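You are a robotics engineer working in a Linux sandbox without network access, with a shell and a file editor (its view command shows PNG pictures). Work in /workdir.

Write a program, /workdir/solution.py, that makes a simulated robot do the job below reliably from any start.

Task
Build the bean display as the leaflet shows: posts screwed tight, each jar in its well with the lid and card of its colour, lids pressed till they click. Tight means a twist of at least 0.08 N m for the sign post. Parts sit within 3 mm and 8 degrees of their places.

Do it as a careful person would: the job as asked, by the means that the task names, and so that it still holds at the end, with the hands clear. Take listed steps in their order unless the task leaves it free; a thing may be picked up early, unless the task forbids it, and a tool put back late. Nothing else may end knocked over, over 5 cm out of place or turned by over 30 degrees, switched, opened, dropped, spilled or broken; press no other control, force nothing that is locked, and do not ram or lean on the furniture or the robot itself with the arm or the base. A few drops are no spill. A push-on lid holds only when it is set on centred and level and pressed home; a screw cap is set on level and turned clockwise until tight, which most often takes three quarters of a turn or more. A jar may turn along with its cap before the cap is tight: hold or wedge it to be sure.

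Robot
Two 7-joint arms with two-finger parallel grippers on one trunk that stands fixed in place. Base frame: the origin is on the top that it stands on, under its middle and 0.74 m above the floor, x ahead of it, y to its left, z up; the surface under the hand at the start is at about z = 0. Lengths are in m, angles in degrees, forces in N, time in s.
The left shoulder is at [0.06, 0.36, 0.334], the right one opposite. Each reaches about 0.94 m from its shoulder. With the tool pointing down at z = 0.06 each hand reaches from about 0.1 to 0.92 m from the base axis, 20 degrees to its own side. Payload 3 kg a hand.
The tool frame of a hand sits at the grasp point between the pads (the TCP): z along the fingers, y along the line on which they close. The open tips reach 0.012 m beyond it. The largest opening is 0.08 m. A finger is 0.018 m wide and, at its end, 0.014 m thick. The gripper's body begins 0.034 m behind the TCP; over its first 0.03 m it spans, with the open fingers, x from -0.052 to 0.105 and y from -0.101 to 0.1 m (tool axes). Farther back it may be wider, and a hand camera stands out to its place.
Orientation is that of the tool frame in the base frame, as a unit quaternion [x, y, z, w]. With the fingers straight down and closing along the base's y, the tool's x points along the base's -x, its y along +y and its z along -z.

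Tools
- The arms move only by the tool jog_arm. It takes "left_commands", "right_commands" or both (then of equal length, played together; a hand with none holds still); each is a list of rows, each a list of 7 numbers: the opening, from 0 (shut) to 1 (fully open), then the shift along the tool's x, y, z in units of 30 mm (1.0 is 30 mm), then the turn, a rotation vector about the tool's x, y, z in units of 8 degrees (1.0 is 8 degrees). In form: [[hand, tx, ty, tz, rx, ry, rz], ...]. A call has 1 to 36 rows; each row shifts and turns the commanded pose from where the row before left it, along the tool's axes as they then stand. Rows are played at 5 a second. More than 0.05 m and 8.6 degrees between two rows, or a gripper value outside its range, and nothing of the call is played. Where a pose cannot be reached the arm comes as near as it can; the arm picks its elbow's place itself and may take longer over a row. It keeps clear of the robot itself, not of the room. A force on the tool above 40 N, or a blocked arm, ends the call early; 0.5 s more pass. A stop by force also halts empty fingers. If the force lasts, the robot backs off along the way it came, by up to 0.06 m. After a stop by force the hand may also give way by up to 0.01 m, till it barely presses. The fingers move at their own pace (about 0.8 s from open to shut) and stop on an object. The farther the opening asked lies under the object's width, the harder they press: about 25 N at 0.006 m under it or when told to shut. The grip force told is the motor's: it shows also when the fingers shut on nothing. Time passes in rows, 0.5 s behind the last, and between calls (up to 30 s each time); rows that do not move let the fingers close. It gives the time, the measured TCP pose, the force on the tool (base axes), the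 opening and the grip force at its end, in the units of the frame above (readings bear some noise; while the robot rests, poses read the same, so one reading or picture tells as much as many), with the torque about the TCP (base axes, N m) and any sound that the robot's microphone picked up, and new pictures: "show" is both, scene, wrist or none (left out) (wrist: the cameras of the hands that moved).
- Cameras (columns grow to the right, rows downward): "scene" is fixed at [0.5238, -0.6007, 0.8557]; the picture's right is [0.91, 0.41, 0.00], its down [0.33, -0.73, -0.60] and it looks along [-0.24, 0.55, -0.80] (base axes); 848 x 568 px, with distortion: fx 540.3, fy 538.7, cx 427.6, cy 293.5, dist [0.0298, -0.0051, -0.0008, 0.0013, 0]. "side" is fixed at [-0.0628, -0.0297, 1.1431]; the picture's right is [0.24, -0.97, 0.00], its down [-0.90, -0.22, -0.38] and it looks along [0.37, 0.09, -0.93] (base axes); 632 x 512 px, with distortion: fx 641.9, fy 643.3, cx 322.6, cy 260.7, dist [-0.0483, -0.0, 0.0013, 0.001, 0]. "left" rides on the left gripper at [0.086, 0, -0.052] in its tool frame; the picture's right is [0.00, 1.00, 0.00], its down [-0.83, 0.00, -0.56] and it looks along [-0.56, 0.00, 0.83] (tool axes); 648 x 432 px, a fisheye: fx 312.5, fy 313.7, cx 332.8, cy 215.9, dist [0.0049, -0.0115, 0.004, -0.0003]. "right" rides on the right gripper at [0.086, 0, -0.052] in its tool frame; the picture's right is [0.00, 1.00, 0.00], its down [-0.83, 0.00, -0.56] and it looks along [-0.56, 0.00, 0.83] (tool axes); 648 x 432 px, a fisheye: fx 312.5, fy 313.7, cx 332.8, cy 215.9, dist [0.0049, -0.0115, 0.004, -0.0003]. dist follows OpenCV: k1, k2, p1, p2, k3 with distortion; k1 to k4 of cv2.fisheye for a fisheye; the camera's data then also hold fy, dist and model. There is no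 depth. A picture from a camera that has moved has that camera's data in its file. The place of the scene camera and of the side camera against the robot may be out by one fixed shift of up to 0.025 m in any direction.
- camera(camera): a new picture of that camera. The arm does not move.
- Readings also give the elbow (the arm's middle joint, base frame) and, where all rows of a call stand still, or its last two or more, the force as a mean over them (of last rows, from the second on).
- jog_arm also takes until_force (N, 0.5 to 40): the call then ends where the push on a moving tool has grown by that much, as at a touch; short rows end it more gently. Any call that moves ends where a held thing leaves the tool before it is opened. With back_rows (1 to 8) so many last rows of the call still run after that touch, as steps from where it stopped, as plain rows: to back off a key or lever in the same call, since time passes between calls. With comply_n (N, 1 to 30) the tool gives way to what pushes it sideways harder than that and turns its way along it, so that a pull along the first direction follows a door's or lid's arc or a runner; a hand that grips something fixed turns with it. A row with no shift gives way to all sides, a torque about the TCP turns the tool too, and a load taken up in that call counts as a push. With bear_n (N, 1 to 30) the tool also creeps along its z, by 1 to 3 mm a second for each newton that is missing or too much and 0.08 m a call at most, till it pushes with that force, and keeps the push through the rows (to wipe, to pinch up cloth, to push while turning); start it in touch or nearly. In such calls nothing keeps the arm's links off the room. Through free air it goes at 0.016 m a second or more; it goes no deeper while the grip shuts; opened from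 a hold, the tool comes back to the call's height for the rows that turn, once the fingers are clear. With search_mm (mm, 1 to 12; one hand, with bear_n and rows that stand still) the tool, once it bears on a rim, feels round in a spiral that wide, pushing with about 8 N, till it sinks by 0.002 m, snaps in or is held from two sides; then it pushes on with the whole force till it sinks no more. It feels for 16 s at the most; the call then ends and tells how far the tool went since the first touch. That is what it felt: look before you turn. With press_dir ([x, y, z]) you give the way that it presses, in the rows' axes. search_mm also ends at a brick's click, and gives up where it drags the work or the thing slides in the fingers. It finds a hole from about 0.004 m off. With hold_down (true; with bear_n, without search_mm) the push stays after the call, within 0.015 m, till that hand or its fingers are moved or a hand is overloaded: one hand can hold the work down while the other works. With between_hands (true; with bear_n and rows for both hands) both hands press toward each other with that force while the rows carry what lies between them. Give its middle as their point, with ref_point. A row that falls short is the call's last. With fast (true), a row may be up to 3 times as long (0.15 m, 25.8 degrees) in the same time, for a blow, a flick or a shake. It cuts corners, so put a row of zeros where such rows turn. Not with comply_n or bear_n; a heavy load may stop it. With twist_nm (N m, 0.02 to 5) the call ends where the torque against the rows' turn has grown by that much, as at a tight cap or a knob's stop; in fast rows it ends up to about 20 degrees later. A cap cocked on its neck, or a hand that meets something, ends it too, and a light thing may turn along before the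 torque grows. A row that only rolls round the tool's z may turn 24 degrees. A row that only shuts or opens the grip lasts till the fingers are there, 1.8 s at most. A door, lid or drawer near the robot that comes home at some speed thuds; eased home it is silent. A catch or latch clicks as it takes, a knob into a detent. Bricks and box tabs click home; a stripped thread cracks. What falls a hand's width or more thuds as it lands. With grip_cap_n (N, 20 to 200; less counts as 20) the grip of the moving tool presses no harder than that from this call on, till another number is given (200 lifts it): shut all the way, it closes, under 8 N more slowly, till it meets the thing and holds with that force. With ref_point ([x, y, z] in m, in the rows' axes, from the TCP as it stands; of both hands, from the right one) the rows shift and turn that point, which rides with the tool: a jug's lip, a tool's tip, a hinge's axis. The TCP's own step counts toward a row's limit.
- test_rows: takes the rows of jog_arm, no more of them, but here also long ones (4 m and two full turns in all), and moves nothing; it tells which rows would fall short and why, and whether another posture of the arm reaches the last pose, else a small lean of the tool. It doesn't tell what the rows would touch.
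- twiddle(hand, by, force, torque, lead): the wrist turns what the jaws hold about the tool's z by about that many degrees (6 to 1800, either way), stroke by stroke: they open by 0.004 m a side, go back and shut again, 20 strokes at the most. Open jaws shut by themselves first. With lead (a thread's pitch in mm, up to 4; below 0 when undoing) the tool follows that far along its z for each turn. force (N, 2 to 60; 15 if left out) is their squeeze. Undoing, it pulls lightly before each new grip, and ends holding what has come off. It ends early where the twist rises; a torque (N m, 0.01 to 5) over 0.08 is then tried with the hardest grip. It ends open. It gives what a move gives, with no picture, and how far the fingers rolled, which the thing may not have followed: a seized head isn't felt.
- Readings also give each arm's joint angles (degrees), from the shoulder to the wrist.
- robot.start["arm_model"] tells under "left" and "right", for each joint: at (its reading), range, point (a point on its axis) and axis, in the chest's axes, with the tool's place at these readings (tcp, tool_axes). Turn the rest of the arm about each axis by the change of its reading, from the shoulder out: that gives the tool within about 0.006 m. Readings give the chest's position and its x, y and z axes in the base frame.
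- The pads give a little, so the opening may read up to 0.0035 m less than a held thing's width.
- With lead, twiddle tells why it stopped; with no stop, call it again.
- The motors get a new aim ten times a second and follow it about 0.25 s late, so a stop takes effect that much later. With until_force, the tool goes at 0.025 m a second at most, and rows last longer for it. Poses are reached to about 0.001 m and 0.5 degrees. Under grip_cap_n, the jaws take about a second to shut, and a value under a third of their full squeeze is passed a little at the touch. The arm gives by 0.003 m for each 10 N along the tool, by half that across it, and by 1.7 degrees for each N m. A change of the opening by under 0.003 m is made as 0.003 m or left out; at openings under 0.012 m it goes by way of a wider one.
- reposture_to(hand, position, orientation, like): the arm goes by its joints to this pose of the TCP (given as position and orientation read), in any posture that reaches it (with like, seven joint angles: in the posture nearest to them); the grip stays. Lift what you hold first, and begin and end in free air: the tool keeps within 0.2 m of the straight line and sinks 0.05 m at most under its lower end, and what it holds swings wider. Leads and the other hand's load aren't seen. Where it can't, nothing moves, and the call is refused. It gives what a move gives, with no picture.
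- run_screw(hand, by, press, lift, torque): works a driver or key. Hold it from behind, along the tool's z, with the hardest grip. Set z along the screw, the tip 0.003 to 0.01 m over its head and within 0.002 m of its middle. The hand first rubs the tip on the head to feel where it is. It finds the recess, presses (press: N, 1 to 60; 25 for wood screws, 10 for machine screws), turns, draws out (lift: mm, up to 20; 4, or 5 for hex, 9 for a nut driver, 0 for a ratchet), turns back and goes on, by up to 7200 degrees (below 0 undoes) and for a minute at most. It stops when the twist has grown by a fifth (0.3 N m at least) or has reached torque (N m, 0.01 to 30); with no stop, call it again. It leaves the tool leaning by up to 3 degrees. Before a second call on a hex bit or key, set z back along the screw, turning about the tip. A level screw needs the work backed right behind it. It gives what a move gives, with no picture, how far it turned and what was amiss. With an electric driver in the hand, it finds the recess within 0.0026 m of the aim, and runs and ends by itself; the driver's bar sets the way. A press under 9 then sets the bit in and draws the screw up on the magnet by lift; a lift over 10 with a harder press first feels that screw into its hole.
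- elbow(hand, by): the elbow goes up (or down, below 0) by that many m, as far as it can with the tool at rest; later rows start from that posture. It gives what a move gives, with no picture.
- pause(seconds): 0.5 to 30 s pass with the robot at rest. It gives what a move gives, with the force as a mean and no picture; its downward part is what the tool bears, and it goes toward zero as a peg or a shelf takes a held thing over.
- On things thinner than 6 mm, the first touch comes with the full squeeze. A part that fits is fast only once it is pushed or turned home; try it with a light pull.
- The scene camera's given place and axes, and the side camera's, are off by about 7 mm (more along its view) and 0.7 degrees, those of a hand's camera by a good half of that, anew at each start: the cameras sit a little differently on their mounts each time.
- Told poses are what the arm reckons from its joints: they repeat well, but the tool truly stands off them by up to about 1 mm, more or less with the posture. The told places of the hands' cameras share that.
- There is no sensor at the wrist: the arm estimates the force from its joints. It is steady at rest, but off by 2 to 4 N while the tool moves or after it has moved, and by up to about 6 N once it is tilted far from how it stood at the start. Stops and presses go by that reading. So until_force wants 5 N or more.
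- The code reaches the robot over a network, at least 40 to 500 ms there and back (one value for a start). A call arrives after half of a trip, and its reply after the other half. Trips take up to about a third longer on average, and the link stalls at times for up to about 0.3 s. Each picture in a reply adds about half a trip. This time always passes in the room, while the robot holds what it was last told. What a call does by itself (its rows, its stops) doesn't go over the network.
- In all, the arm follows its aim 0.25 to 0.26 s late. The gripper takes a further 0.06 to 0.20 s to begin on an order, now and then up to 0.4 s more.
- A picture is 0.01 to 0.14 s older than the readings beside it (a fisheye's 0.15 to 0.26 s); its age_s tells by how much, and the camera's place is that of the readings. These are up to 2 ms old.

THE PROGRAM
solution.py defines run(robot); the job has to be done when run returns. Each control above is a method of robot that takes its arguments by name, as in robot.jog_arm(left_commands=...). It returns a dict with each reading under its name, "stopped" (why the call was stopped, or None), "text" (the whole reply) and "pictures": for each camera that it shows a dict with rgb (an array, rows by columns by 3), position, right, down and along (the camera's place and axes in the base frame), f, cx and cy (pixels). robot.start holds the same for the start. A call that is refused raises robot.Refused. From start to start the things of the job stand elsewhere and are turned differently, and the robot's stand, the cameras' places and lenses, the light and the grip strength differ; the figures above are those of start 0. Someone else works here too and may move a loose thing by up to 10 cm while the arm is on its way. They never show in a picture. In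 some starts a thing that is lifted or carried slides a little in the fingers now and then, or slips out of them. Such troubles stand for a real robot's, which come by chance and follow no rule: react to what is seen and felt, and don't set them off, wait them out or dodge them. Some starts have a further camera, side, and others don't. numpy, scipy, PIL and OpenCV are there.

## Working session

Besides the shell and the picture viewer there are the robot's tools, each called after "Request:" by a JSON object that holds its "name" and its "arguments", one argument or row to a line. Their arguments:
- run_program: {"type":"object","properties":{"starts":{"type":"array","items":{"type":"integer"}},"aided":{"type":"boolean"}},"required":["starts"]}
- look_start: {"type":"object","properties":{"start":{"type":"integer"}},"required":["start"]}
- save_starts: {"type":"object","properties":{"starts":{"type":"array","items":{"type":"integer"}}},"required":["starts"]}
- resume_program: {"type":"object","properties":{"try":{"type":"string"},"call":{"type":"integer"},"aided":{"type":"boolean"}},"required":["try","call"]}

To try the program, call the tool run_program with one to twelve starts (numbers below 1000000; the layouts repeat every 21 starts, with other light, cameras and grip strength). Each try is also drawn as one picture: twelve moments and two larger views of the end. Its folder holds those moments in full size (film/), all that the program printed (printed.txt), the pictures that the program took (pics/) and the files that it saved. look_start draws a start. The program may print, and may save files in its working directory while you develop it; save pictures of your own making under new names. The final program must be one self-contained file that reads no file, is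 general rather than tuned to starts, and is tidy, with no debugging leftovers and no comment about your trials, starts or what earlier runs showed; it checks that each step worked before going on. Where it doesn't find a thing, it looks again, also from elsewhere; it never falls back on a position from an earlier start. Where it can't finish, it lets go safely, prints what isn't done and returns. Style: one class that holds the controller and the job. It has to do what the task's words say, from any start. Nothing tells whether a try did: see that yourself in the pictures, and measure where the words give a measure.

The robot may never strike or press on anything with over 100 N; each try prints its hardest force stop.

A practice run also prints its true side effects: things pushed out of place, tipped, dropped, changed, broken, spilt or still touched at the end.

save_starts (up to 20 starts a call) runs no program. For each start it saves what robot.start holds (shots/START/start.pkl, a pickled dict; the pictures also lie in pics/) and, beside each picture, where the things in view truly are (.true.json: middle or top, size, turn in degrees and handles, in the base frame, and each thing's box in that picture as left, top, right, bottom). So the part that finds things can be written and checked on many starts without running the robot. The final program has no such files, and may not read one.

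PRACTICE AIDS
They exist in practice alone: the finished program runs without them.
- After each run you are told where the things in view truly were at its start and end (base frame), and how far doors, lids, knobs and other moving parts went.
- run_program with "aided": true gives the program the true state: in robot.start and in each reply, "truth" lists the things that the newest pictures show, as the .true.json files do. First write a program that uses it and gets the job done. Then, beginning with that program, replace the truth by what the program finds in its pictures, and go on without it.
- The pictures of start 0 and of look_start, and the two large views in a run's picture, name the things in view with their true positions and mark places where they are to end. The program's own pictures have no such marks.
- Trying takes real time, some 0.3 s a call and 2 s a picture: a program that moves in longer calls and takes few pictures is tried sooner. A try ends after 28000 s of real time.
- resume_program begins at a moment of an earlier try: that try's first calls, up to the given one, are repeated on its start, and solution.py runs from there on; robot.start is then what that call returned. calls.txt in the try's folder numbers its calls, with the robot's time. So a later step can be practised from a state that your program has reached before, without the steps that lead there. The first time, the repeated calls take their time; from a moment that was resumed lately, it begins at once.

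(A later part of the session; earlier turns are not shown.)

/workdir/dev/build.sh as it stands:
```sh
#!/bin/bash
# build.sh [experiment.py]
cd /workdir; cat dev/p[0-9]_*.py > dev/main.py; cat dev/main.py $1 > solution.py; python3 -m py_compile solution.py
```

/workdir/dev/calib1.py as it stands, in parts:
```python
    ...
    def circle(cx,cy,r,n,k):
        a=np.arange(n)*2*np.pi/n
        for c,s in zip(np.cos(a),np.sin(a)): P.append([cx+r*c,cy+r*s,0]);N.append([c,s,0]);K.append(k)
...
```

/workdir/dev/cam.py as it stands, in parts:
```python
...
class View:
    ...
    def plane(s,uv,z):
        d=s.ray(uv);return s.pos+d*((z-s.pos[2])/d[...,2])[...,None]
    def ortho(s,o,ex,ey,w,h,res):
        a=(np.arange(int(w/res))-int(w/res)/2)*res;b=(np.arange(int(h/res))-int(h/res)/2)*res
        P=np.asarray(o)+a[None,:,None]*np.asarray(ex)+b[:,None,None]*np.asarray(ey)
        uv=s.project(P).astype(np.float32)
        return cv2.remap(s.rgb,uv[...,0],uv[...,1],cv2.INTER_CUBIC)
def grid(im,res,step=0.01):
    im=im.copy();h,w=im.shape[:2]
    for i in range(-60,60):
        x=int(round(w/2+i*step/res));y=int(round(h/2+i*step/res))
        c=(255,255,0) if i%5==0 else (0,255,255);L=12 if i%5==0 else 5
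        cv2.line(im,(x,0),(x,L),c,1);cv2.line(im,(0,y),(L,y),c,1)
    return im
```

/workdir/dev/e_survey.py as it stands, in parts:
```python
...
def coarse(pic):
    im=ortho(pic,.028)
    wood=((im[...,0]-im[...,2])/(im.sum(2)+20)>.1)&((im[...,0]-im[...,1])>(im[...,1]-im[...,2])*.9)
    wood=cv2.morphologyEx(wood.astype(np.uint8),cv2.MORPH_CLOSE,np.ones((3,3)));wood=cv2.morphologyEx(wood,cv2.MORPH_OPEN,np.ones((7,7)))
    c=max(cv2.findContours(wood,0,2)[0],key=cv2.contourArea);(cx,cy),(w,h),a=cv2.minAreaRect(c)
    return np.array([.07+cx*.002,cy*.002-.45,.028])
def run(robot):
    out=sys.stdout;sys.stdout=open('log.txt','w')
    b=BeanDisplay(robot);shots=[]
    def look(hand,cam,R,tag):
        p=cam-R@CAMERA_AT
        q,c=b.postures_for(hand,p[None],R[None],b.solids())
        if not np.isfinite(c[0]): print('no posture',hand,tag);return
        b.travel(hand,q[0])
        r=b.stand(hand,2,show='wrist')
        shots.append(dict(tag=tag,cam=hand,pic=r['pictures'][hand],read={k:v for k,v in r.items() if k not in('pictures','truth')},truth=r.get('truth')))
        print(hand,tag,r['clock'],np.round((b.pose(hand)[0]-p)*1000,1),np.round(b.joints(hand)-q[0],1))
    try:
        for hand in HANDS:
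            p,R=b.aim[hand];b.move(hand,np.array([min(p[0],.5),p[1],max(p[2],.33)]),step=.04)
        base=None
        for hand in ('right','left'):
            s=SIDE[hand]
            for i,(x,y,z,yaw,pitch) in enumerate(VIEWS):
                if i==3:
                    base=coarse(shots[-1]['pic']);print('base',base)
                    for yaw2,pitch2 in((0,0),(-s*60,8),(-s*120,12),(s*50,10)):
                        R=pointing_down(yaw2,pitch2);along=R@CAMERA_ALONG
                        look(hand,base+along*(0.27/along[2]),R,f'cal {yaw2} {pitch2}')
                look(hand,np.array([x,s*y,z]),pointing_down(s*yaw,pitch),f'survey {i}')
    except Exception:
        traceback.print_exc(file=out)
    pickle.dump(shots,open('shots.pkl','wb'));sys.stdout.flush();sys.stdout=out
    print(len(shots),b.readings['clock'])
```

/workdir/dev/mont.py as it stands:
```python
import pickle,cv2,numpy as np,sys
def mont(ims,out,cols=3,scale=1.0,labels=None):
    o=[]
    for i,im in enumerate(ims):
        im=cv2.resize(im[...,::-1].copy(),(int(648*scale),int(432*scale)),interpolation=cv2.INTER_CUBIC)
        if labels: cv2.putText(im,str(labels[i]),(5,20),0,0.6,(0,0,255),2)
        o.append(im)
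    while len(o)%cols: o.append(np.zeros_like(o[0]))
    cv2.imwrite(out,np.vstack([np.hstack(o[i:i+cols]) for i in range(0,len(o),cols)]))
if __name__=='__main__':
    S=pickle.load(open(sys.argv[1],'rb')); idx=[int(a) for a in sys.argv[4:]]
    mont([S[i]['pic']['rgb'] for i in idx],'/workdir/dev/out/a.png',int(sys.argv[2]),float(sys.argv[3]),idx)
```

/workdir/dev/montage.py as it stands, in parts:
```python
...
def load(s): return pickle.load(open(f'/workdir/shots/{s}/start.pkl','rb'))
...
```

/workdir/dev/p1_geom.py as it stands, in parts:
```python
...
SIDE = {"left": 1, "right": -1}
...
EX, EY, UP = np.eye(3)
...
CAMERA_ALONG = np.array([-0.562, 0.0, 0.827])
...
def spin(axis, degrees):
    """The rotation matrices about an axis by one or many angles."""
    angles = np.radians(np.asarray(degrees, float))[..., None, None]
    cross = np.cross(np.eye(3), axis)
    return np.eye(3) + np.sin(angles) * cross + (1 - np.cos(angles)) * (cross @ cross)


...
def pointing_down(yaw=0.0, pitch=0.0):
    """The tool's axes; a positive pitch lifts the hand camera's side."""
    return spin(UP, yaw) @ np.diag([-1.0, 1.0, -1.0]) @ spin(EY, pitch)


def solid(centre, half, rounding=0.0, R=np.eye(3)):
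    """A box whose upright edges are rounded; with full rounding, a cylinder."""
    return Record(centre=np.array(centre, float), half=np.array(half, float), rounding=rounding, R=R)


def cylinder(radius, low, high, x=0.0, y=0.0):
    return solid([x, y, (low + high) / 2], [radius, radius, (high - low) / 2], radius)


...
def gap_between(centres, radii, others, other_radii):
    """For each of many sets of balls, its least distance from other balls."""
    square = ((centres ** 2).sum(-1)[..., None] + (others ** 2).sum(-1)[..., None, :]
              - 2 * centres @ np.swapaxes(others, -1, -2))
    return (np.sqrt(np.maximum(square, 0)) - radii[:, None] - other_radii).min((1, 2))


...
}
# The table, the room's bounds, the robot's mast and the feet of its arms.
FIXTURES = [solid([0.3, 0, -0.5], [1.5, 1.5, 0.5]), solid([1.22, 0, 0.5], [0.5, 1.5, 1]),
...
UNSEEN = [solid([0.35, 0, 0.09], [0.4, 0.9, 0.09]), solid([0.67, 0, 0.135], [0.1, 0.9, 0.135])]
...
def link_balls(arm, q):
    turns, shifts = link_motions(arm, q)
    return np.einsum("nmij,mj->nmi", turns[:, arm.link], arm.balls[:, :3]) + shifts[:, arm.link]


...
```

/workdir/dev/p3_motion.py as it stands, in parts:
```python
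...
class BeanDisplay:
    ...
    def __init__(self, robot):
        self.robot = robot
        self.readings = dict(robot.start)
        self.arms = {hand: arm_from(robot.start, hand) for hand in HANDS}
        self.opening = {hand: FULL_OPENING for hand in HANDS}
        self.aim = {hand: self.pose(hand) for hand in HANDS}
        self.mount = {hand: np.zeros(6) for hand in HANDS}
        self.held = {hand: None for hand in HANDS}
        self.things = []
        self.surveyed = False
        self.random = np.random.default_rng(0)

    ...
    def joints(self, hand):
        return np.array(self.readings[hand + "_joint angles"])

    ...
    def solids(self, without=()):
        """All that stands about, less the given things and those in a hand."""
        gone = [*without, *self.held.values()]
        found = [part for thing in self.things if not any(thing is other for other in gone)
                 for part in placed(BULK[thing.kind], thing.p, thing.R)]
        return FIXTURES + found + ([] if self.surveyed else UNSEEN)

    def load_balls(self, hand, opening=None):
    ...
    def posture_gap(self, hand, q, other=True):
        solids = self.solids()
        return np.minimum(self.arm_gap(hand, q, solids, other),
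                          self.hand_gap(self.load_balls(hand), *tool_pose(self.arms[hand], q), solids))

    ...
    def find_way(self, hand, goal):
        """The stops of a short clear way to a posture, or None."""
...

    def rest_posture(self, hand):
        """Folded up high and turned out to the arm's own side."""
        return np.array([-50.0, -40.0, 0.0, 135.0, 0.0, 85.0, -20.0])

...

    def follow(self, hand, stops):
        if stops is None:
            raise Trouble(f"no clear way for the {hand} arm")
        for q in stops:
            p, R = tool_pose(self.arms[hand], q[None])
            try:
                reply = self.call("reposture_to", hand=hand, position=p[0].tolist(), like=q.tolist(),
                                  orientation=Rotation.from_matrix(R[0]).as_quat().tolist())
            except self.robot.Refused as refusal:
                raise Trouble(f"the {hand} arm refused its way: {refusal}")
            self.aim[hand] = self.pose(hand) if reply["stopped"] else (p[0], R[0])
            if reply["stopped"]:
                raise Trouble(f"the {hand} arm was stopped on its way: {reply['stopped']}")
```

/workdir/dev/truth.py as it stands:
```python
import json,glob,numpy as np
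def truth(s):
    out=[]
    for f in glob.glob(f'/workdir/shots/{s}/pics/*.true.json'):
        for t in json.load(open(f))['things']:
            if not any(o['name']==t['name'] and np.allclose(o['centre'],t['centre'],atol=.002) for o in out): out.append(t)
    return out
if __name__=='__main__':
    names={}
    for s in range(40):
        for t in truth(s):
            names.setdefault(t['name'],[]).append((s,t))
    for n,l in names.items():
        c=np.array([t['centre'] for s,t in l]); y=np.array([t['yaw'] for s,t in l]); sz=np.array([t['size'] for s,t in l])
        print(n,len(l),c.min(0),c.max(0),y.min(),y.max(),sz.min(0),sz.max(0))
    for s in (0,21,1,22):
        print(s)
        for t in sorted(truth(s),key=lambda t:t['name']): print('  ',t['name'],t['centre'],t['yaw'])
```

```bash
cd /workdir; cat runs/007_start15/log.txt; cat runs/007_start15/calls.txt | tr '\n' ';'; python3 dev/mont.py runs/007_start15/shots.pkl 4 0.7 0 1 2 3 4 5 6 7 8 9 10 11 12 17 18 19
```

```text
right survey 0 9.2 [-0.1 -0.4  0.3] [ 0.  -0.1  0.   0.  -0.   0.1  0.1]
right survey 1 12.9 [-0.5  0.1 -0.1] [-3.9 -0.1  3.8  0.2  0.3 -0.3 -0.2]
right survey 2 17.6 [-0.1  0.1  0.2] [-8.6 -0.2  8.5  0.   0.7  0.2 -0.4]
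base [0.254 0.128 0.028]
right cal 0 0 24.4 [-0.1  0.  -0.3] [-3.9  0.   4.   0.1  0.  -0.1  0.1]
right cal 60 8 28.7 [-0.1  0.4  0.1] [ 1.2 -0.  -1.  -0.1 -0.3 -0.   0.4]
right cal 120 12 32.6 [-0.  -0.3  0. ] [-6.3 -0.   6.4  0.  -0.7  0.2  0.4]
right cal -50 10 39.9 [ 0.2 -0.1 -0.1] [-6.3 -1.3  6.3  0.  -2.2 -0.3  1.4]
right survey 3 47.4 [-0.3 -0.2  0.2] [-0.6 -0.2  0.6  0.1  0.2  0.   0. ]
right survey 4 53.3 [-0.4  0.2  0.2] [ 0.1  0.1 -0.2 -0.  -0.1  0.2  0.2]
right survey 5 58.5 [0.6 0.1 0.1] [-4.3  0.1  4.4 -0.  -0.2  0.   0.1]
left survey 0 63.6 [ 0.1 -0.5  0.2] [-0.5 -0.2  0.5  0.2  0.1 -0.1  0.2]
left survey 1 67.3 [ 0.1  0.1 -0.3] [-3.  -0.1  3.   0.1  0.3 -0.1 -0.2]
left survey 2 71.2 [ 0.1  0.1 -0.1] [-7.8 -0.3  7.7  0.2  0.6 -0.  -0.4]
base [0.253 0.127 0.028]
left cal 0 0 79.2 [ 0.6 -0.2 -0.2] [ 1.   1.5 -0.4  0.2 -0.7 -1.6  0.7]
left cal -60 8 86.9 [0.3 0.1 0.2] [-3.5  2.7  3.3  0.4  3.  -2.5 -2.7]
left cal -120 12 91.1 [ 0.1 -0.3  0.3] [-2.4  1.1  2.4  0.2  1.8 -1.3 -1.5]
left cal 50 10 98.0 [-0.1  0.2  0.3] [ 0.7  0.  -0.9 -0.  -0.5  0.2  0.3]
left survey 3 102.1 [0.2 0.2 0.1] [-0.6 -0.1  0.5 -0.   0.1  0.   0.1]
left survey 4 108.1 [0.5 0.2 0.4] [ 0.2 -0.1 -0.3  0.  -0.2 -0.1  0.3]
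left survey 5 113.1 [ 0.6 -0.1  0.3] [-5.7  0.   5.8 -0.1 -0.4  0.   0.4]
1 1.2 s jog_arm;2 3.0 s jog_arm;3 5.3 s reposture_to;4 7.9 s reposture_to;5 9.2 s jog_arm;6 11.6 s reposture_to;7 12.9 s jog_arm;8 15.5 s reposture_to;9 17.6 s jog_arm;10 19.6 s reposture_to;11 21.4 s reposture_to;12 23.1 s reposture_to;13 24.4 s jog_arm;14 27.4 s reposture_to;15 28.7 s jog_arm;16 31.3 s reposture_to;17 32.6 s jog_arm;18 35.8 s reposture_to;19 38.6 s reposture_to;20 39.9 s jog_arm;21 42.2 s reposture_to;22 44.2 s reposture_to;23 46.0 s reposture_to;24 47.4 s jog_arm;25 49.8 s reposture_to;26 52.0 s reposture_to;27 53.3 s jog_arm;28 55.4 s reposture_to;29 57.2 s reposture_to;30 58.5 s jog_arm;31 60.4 s reposture_to;32 62.3 s reposture_to;33 63.6 s jog_arm;34 66.0 s reposture_to;35 67.3 s jog_arm;36 69.9 s reposture_to;37 71.2 s jog_arm;38 74.2 s reposture_to;39 76.0 s reposture_to;40 77.9 s reposture_to;41 79.2 s jog_arm;42 81.6 s reposture_to;43 83.6 s reposture_to;44 85.6 s reposture_to;45 86.9 s jog_arm;46 89.8 s reposture_to;47 91.1 s jog_arm;48 94.0 s reposture_to;49 96.6 s reposture_to;50 98.0 s jog_arm;51 100.8 s reposture_to;52 102.1 s jog_arm;53 104.6 s reposture_to;54 106.8 s reposture_to;55 108.1 s jog_arm;56 110.0 s reposture_to;57 111.8 s reposture_to;58 113.1 s jog_arm;
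```

View /workdir/dev/out/a.png

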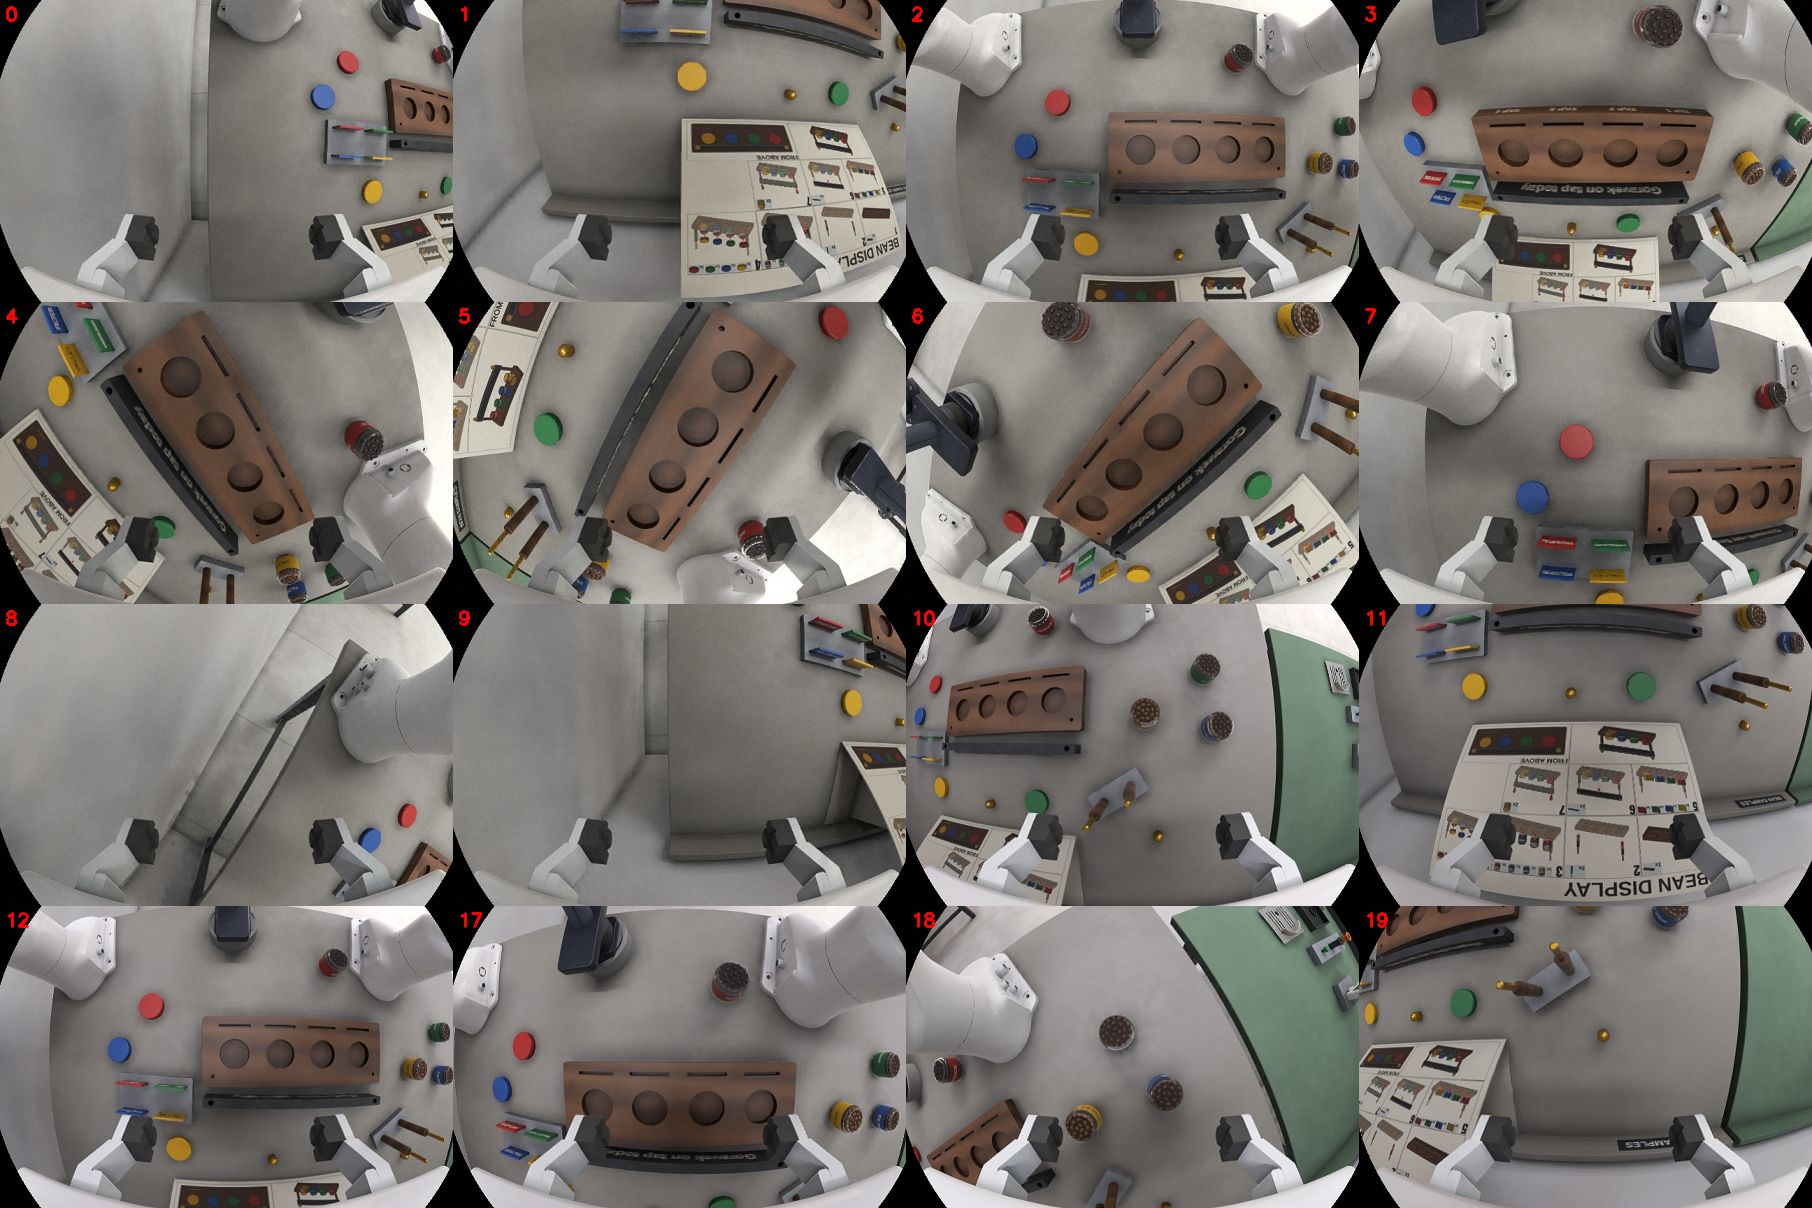

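```bash
cd /workdir && python3 - <<'E'
import sys;sys.path.insert(0,'dev')
from mont import *
import pickle
A=pickle.load(open('runs/007_start15/shots.pkl','rb'));B=pickle.load(open('runs/007_start0/shots.pkl','rb'))
st=pickle.load(open('shots/15/start.pkl','rb'))
mont([A[0]['pic']['rgb'],A[8]['pic']['rgb'],st['pictures']['scene']['rgb'],B[0]['pic']['rgb'],B[8]['pic']['rgb'],B[18]['pic']['rgb']],'dev/out/a.png',3,1.0)
print(st['pictures']['scene']['position'])
E
```

```text
[-0.9973  1.4431  1.3889]
```

View /workdir/dev/out/a.png

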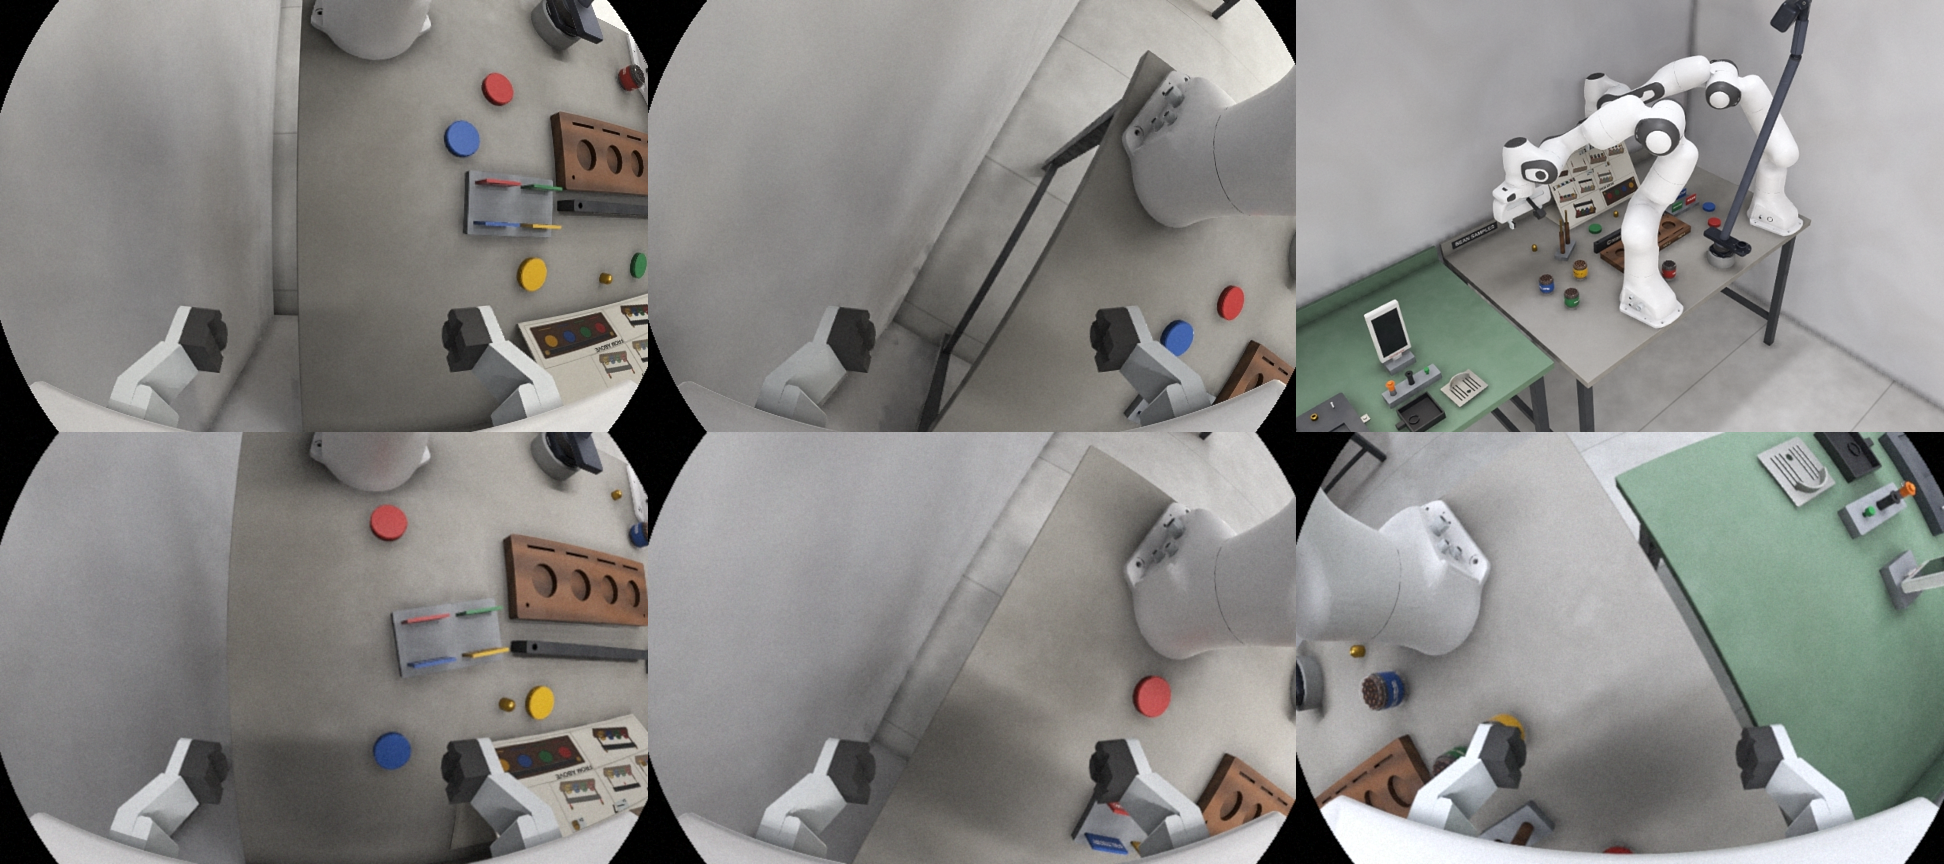

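```bash
cd /workdir && grep base runs/007_start0/log.txt; python3 - <<'E'
import sys;sys.path.insert(0,'dev')
from cam import *
np.set_printoptions(precision=3,suppress=True)
A=pickle.load(open('runs/007_start15/shots.pkl','rb'));B=pickle.load(open('runs/007_start0/shots.pkl','rb'))
v=View(A[0]['pic']);print('15 wall',v.plane([274,200],-.74),v.plane([276,50],-.74),'edge',v.plane([298,200],0),'backwall',v.plane([285,316],-.74))
v=View(A[8]['pic']);print('15 wall',v.plane([985-648,150],-.74),'corner',v.plane([1147-648,51],0))
v=View(B[0]['pic']);print('0 edge',v.plane([227,200],0))
v=View(B[8]['pic']);print('0 wall',v.plane([962-648,575-432],-.74),'corner',v.plane([1090-648,447-432],0))
v=View(B[18]['pic']);print('0 left edge',v.plane([1640-1296,545-432],0),'bench corner',v.plane([1617-1296,483-432],0),'monitor foot',v.plane([1900-1296,585-432],0))
for S,i in((A,1),(A,19),(B,19)):
    v=View(S[i]['pic']);im=v.ortho([.65,v.pos[1],0],[0,-1,0],[-1,0,0],.7,.4,.001)
    cv2.imwrite(f'dev/out/o{i}{len(S[0]["read"]["text"])%2}.png',im)
ims=[grid(View(S[i]['pic']).ortho([.65,S[i]['pic']['position'][1],0],[0,-1,0],[-1,0,0],.6,.4,.001),.001) for S,i in((A,1),(A,19),(B,19))]
cv2.imwrite('dev/out/a.png',np.hstack(ims)[...,::-1])
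print([S[i]['pic']['position'] for S,i in((A,1),(A,19),(B,19))])
E
rm dev/out/o1*.png
```

```text
base [0.256 0.03  0.028]
base [0.28310394 0.03002774 0.028     ]
15 wall [ 0.302 -0.643 -0.74 ] [-0.324 -0.657 -0.74 ] edge [ 0.339 -0.467  0.   ] backwall [ 0.749 -0.608 -0.74 ]
15 wall [ 0.028 -0.662 -0.74 ] corner [-0.084 -0.47   0.   ]
0 edge [ 0.34  -0.567  0.   ]
0 wall [ 0.053 -0.747 -0.74 ] corner [-0.079 -0.566  0.   ]
0 left edge [0.143 0.632 0.   ] bench corner [0.054 0.65  0.   ] monitor foot [0.371 0.987 0.   ]
[array([ 0.418, -0.119,  0.4  ]), array([0.471, 0.439, 0.36 ]), array([0.471, 0.439, 0.36 ])]
```

View /workdir/dev/out/a.png

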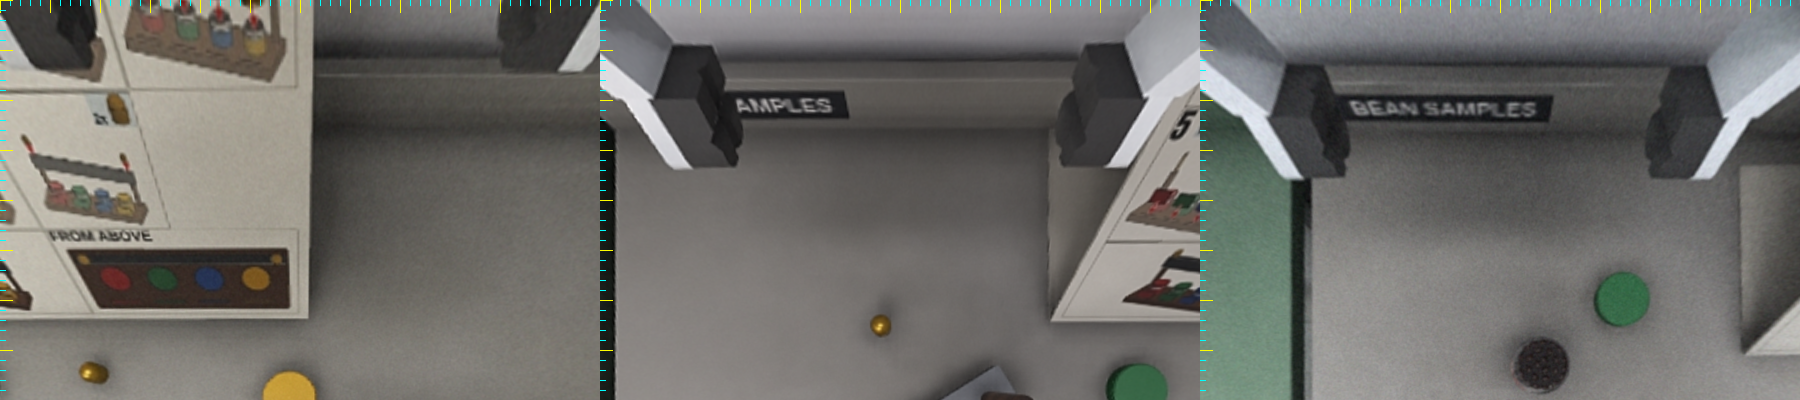

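```bash
cd /workdir
python3 - <<'E'
import sys;sys.path.insert(0,'dev')
from truth import *
np.set_printoptions(precision=3,suppress=True)
D={}
for s in range(40):
    T=truth(s);sg=[t for t in T if t['name']=='header sign']
    if not sg: print(s,'nosign');continue
    yb=sg[0]['centre'][1]
    D.setdefault('yb',[]).append([s,yb,sg[0]['centre'][0]])
    for t in T: D.setdefault(t['name'].split()[-1],[]).append([t['centre'][0],t['centre'][1]-yb,s])
for k,v in D.items():
    v=np.array(v);print(k,v.min(0),v.max(0))
print(np.array(D['yb']).T)
import cv2
im=np.full((900,1300,3),255,np.uint8)
for k,c in(('jar',(0,0,255)),('lid',(255,0,0)),('finial',(0,160,200)),('card',(0,160,0)),('post',(0,0,0))):
    for x,y,s in D[k]:
        if s<21: cv2.circle(im,(int(650-y*1000),int(750-x*1000)),6,c,-1)
cv2.rectangle(im,(650-185,750-319),(650+185,750-191),(0,0,0));cv2.rectangle(im,(50,30),(1250,830),(0,0,0))
cv2.imwrite('dev/out/a.png',cv2.resize(im,None,fx=.7,fy=.7,interpolation=cv2.INTER_AREA))
E
```

```text
yb [ 0.    -0.192  0.314] [39.     0.128  0.387]
jar [ 0.008 -0.06   0.   ] [ 0.591  0.483 39.   ]
card [ 0.25  -0.409  0.   ] [ 0.457 -0.24  39.   ]
finial [ 0.038 -0.22   0.   ] [ 0.535  0.472 39.   ]
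sign [0.314 0.    0.   ] [ 0.387  0.    39.   ]
lid [ 0.035 -0.512  0.   ] [ 0.564  0.288 39.   ]
post [0.262 0.162 0.   ] [ 0.453  0.349 39.   ]
[[ 0.     1.     2.     3.     4.     5.     6.     7.     8.     9.
  10.    11.    12.    13.    14.    15.    16.    17.    18.    19.
  20.    21.    22.    23.    24.    25.    26.    27.    28.    29.
  30.    31.    32.    33.    34.    35.    36.    37.    38.    39.   ]
 [ 0.029 -0.104 -0.161 -0.123 -0.178 -0.162 -0.147 -0.169  0.003 -0.002
  -0.072  0.112 -0.192 -0.034 -0.091  0.128 -0.17  -0.01  -0.07   0.048
   0.03   0.029 -0.105 -0.161 -0.123 -0.178 -0.161 -0.147 -0.169  0.003
  -0.002 -0.072  0.112 -0.192 -0.034 -0.091  0.128 -0.17  -0.01  -0.07 ]
 [ 0.368  0.355  0.368  0.314  0.358  0.354  0.355  0.357  0.354  0.318
   0.369  0.348  0.375  0.387  0.379  0.349  0.358  0.367  0.358  0.351
   0.358  0.368  0.355  0.368  0.314  0.358  0.354  0.355  0.357  0.354
   0.318  0.369  0.348  0.375  0.387  0.379  0.349  0.358  0.367  0.358]]
```

View /workdir/dev/out/a.png

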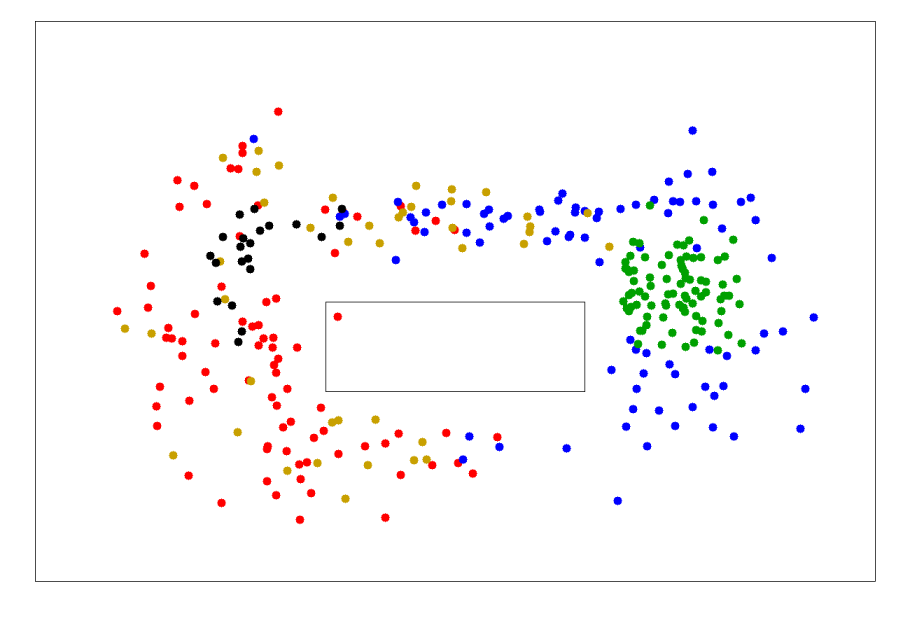

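```bash
cd /workdir && python3 - <<'E'
s=open('dev/p1_geom.py').read()
old=s[s.index("# The table, the room's bounds"):s.index("FEET = ")]
new='''# The table, the walls ahead and behind, and the robot's mast; the feet of its arms.
FIXTURES = [solid([0.3, 0, -0.5], [1.5, 1.5, 0.5]), solid([1.215, 0, 0.5], [0.5, 1.5, 1]),
            solid([-0.95, 0, 0.5], [0.5, 1.5, 1]), cylinder(0.052, 0, 0.08),
            solid([-0.015, 0, 0.09], [0.098, 0.032, 0.018]),
            solid([-0.09, 0, 0.55], [0.021, 0.021, 0.47], 0.021, spin(EY, -11.3))]
'''
s=s.replace(old,new)
open('dev/p1_geom.py','w').write(s)
s=open('dev/p3_motion.py').read()
s=s.replace("""        return FIXTURES + found + ([] if self.surveyed else UNSEEN)
""","""        middle = self.base.p[1] if self.base else 0.08
        sides = [solid([0.3, min(middle - 0.70, -0.62) - 0.5, 0.5], [1.5, 0.5, 1]),
                 solid([0.3, middle + 0.74 + 0.5, 0], [1.5, 0.5, 0.35])]
        return FIXTURES + sides + found + ([] if self.surveyed else UNSEEN)
""")
s=s.replace("        self.things = []\n","        self.things = []\n        self.base = None\n")
old=s[s.index("    def rest_posture"):s.index("    def follow")]
new='''    def give_way(self, hand, posture):
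        """Folds an arm up where it is farthest from the other, as that stands and in the given posture."""
        choices = np.array([[turn, lift, 0, elbow, 0, 85, 0] for turn in (-60, -35, -10, 20)
                            for lift, elbow in ((-40, 135), (-35, 95))], float)
        mate = self.arms[self.mate(hand)]
        others = link_balls(mate, np.linspace(self.joints(self.mate(hand)), posture, 4)).reshape(-1, 3)
        apart = gap_between(link_balls(self.arms[hand], choices), self.arms[hand].balls[:, 3], others, 0.06)
        clear = self.posture_gap(hand, choices) > 0.03
        for goal in choices[clear][np.argsort(-apart[clear])]:
            stops = [] if np.abs(goal - self.joints(hand)).max() < 10 else self.find_way(hand, goal)
            if stops is not None:
                return self.follow(hand, stops)

    def travel(self, hand, goal):
        """Takes the arm to a posture, with the other arm out of the way."""
        if np.abs(goal - self.joints(hand)).max() < 1:
            return
        mate = self.mate(hand)
        crowded = self.posture_gap(hand, goal[None])[0] < self.posture_gap(hand, goal[None], False)[0] - 0.01
        stops = None if crowded and self.held[mate] is None else self.find_way(hand, goal)
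        if stops is None:
            if self.held[mate] is None:
                self.give_way(mate, goal)
            stops = self.find_way(hand, goal)
        self.follow(hand, stops)

'''
s=s.replace(old,new)
open('dev/p3_motion.py','w').write(s)
s=open('dev/e_survey.py').read()
old=s[s.index("        base=None"):s.index("    except Exception")]
new='''        look('right',np.array([.26,-.02,.42]),pointing_down(0,34),'first')
        base=coarse(shots[-1]['pic']);print('base',base);base[0]=.255
        b.base=Record(p=base);yb=base[1]
        for hand in ('right','left'):
            s=SIDE[hand]
            if hand=='left': look(hand,np.array([.26,yb,.42]),pointing_down(0,34),'first')
            for yaw2,pitch2 in((s*50,10),(0,0),(-s*60,8),(-s*120,12)):
                R=pointing_down(yaw2,pitch2);along=R@CAMERA_ALONG
                look(hand,base+along*(0.27/along[2]),R,f'cal {yaw2} {pitch2}')
            for i,(x,y,z,yaw,pitch) in enumerate([(0.18,s*0.14,0.34,0,34),(0.42,yb+s*0.08,0.40,0,10),(0.44,yb+s*0.33,0.38,0,25),(0.26,yb+s*0.48,0.36,0,34)]):
                look(hand,np.array([x,y,z]),pointing_down(yaw,pitch),f'survey {i}')
'''
s=s.replace(old,new)
open('dev/e_survey.py','w').write(s)
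E
dev/build.sh dev/e_survey.py
```

```text
(no output)
```

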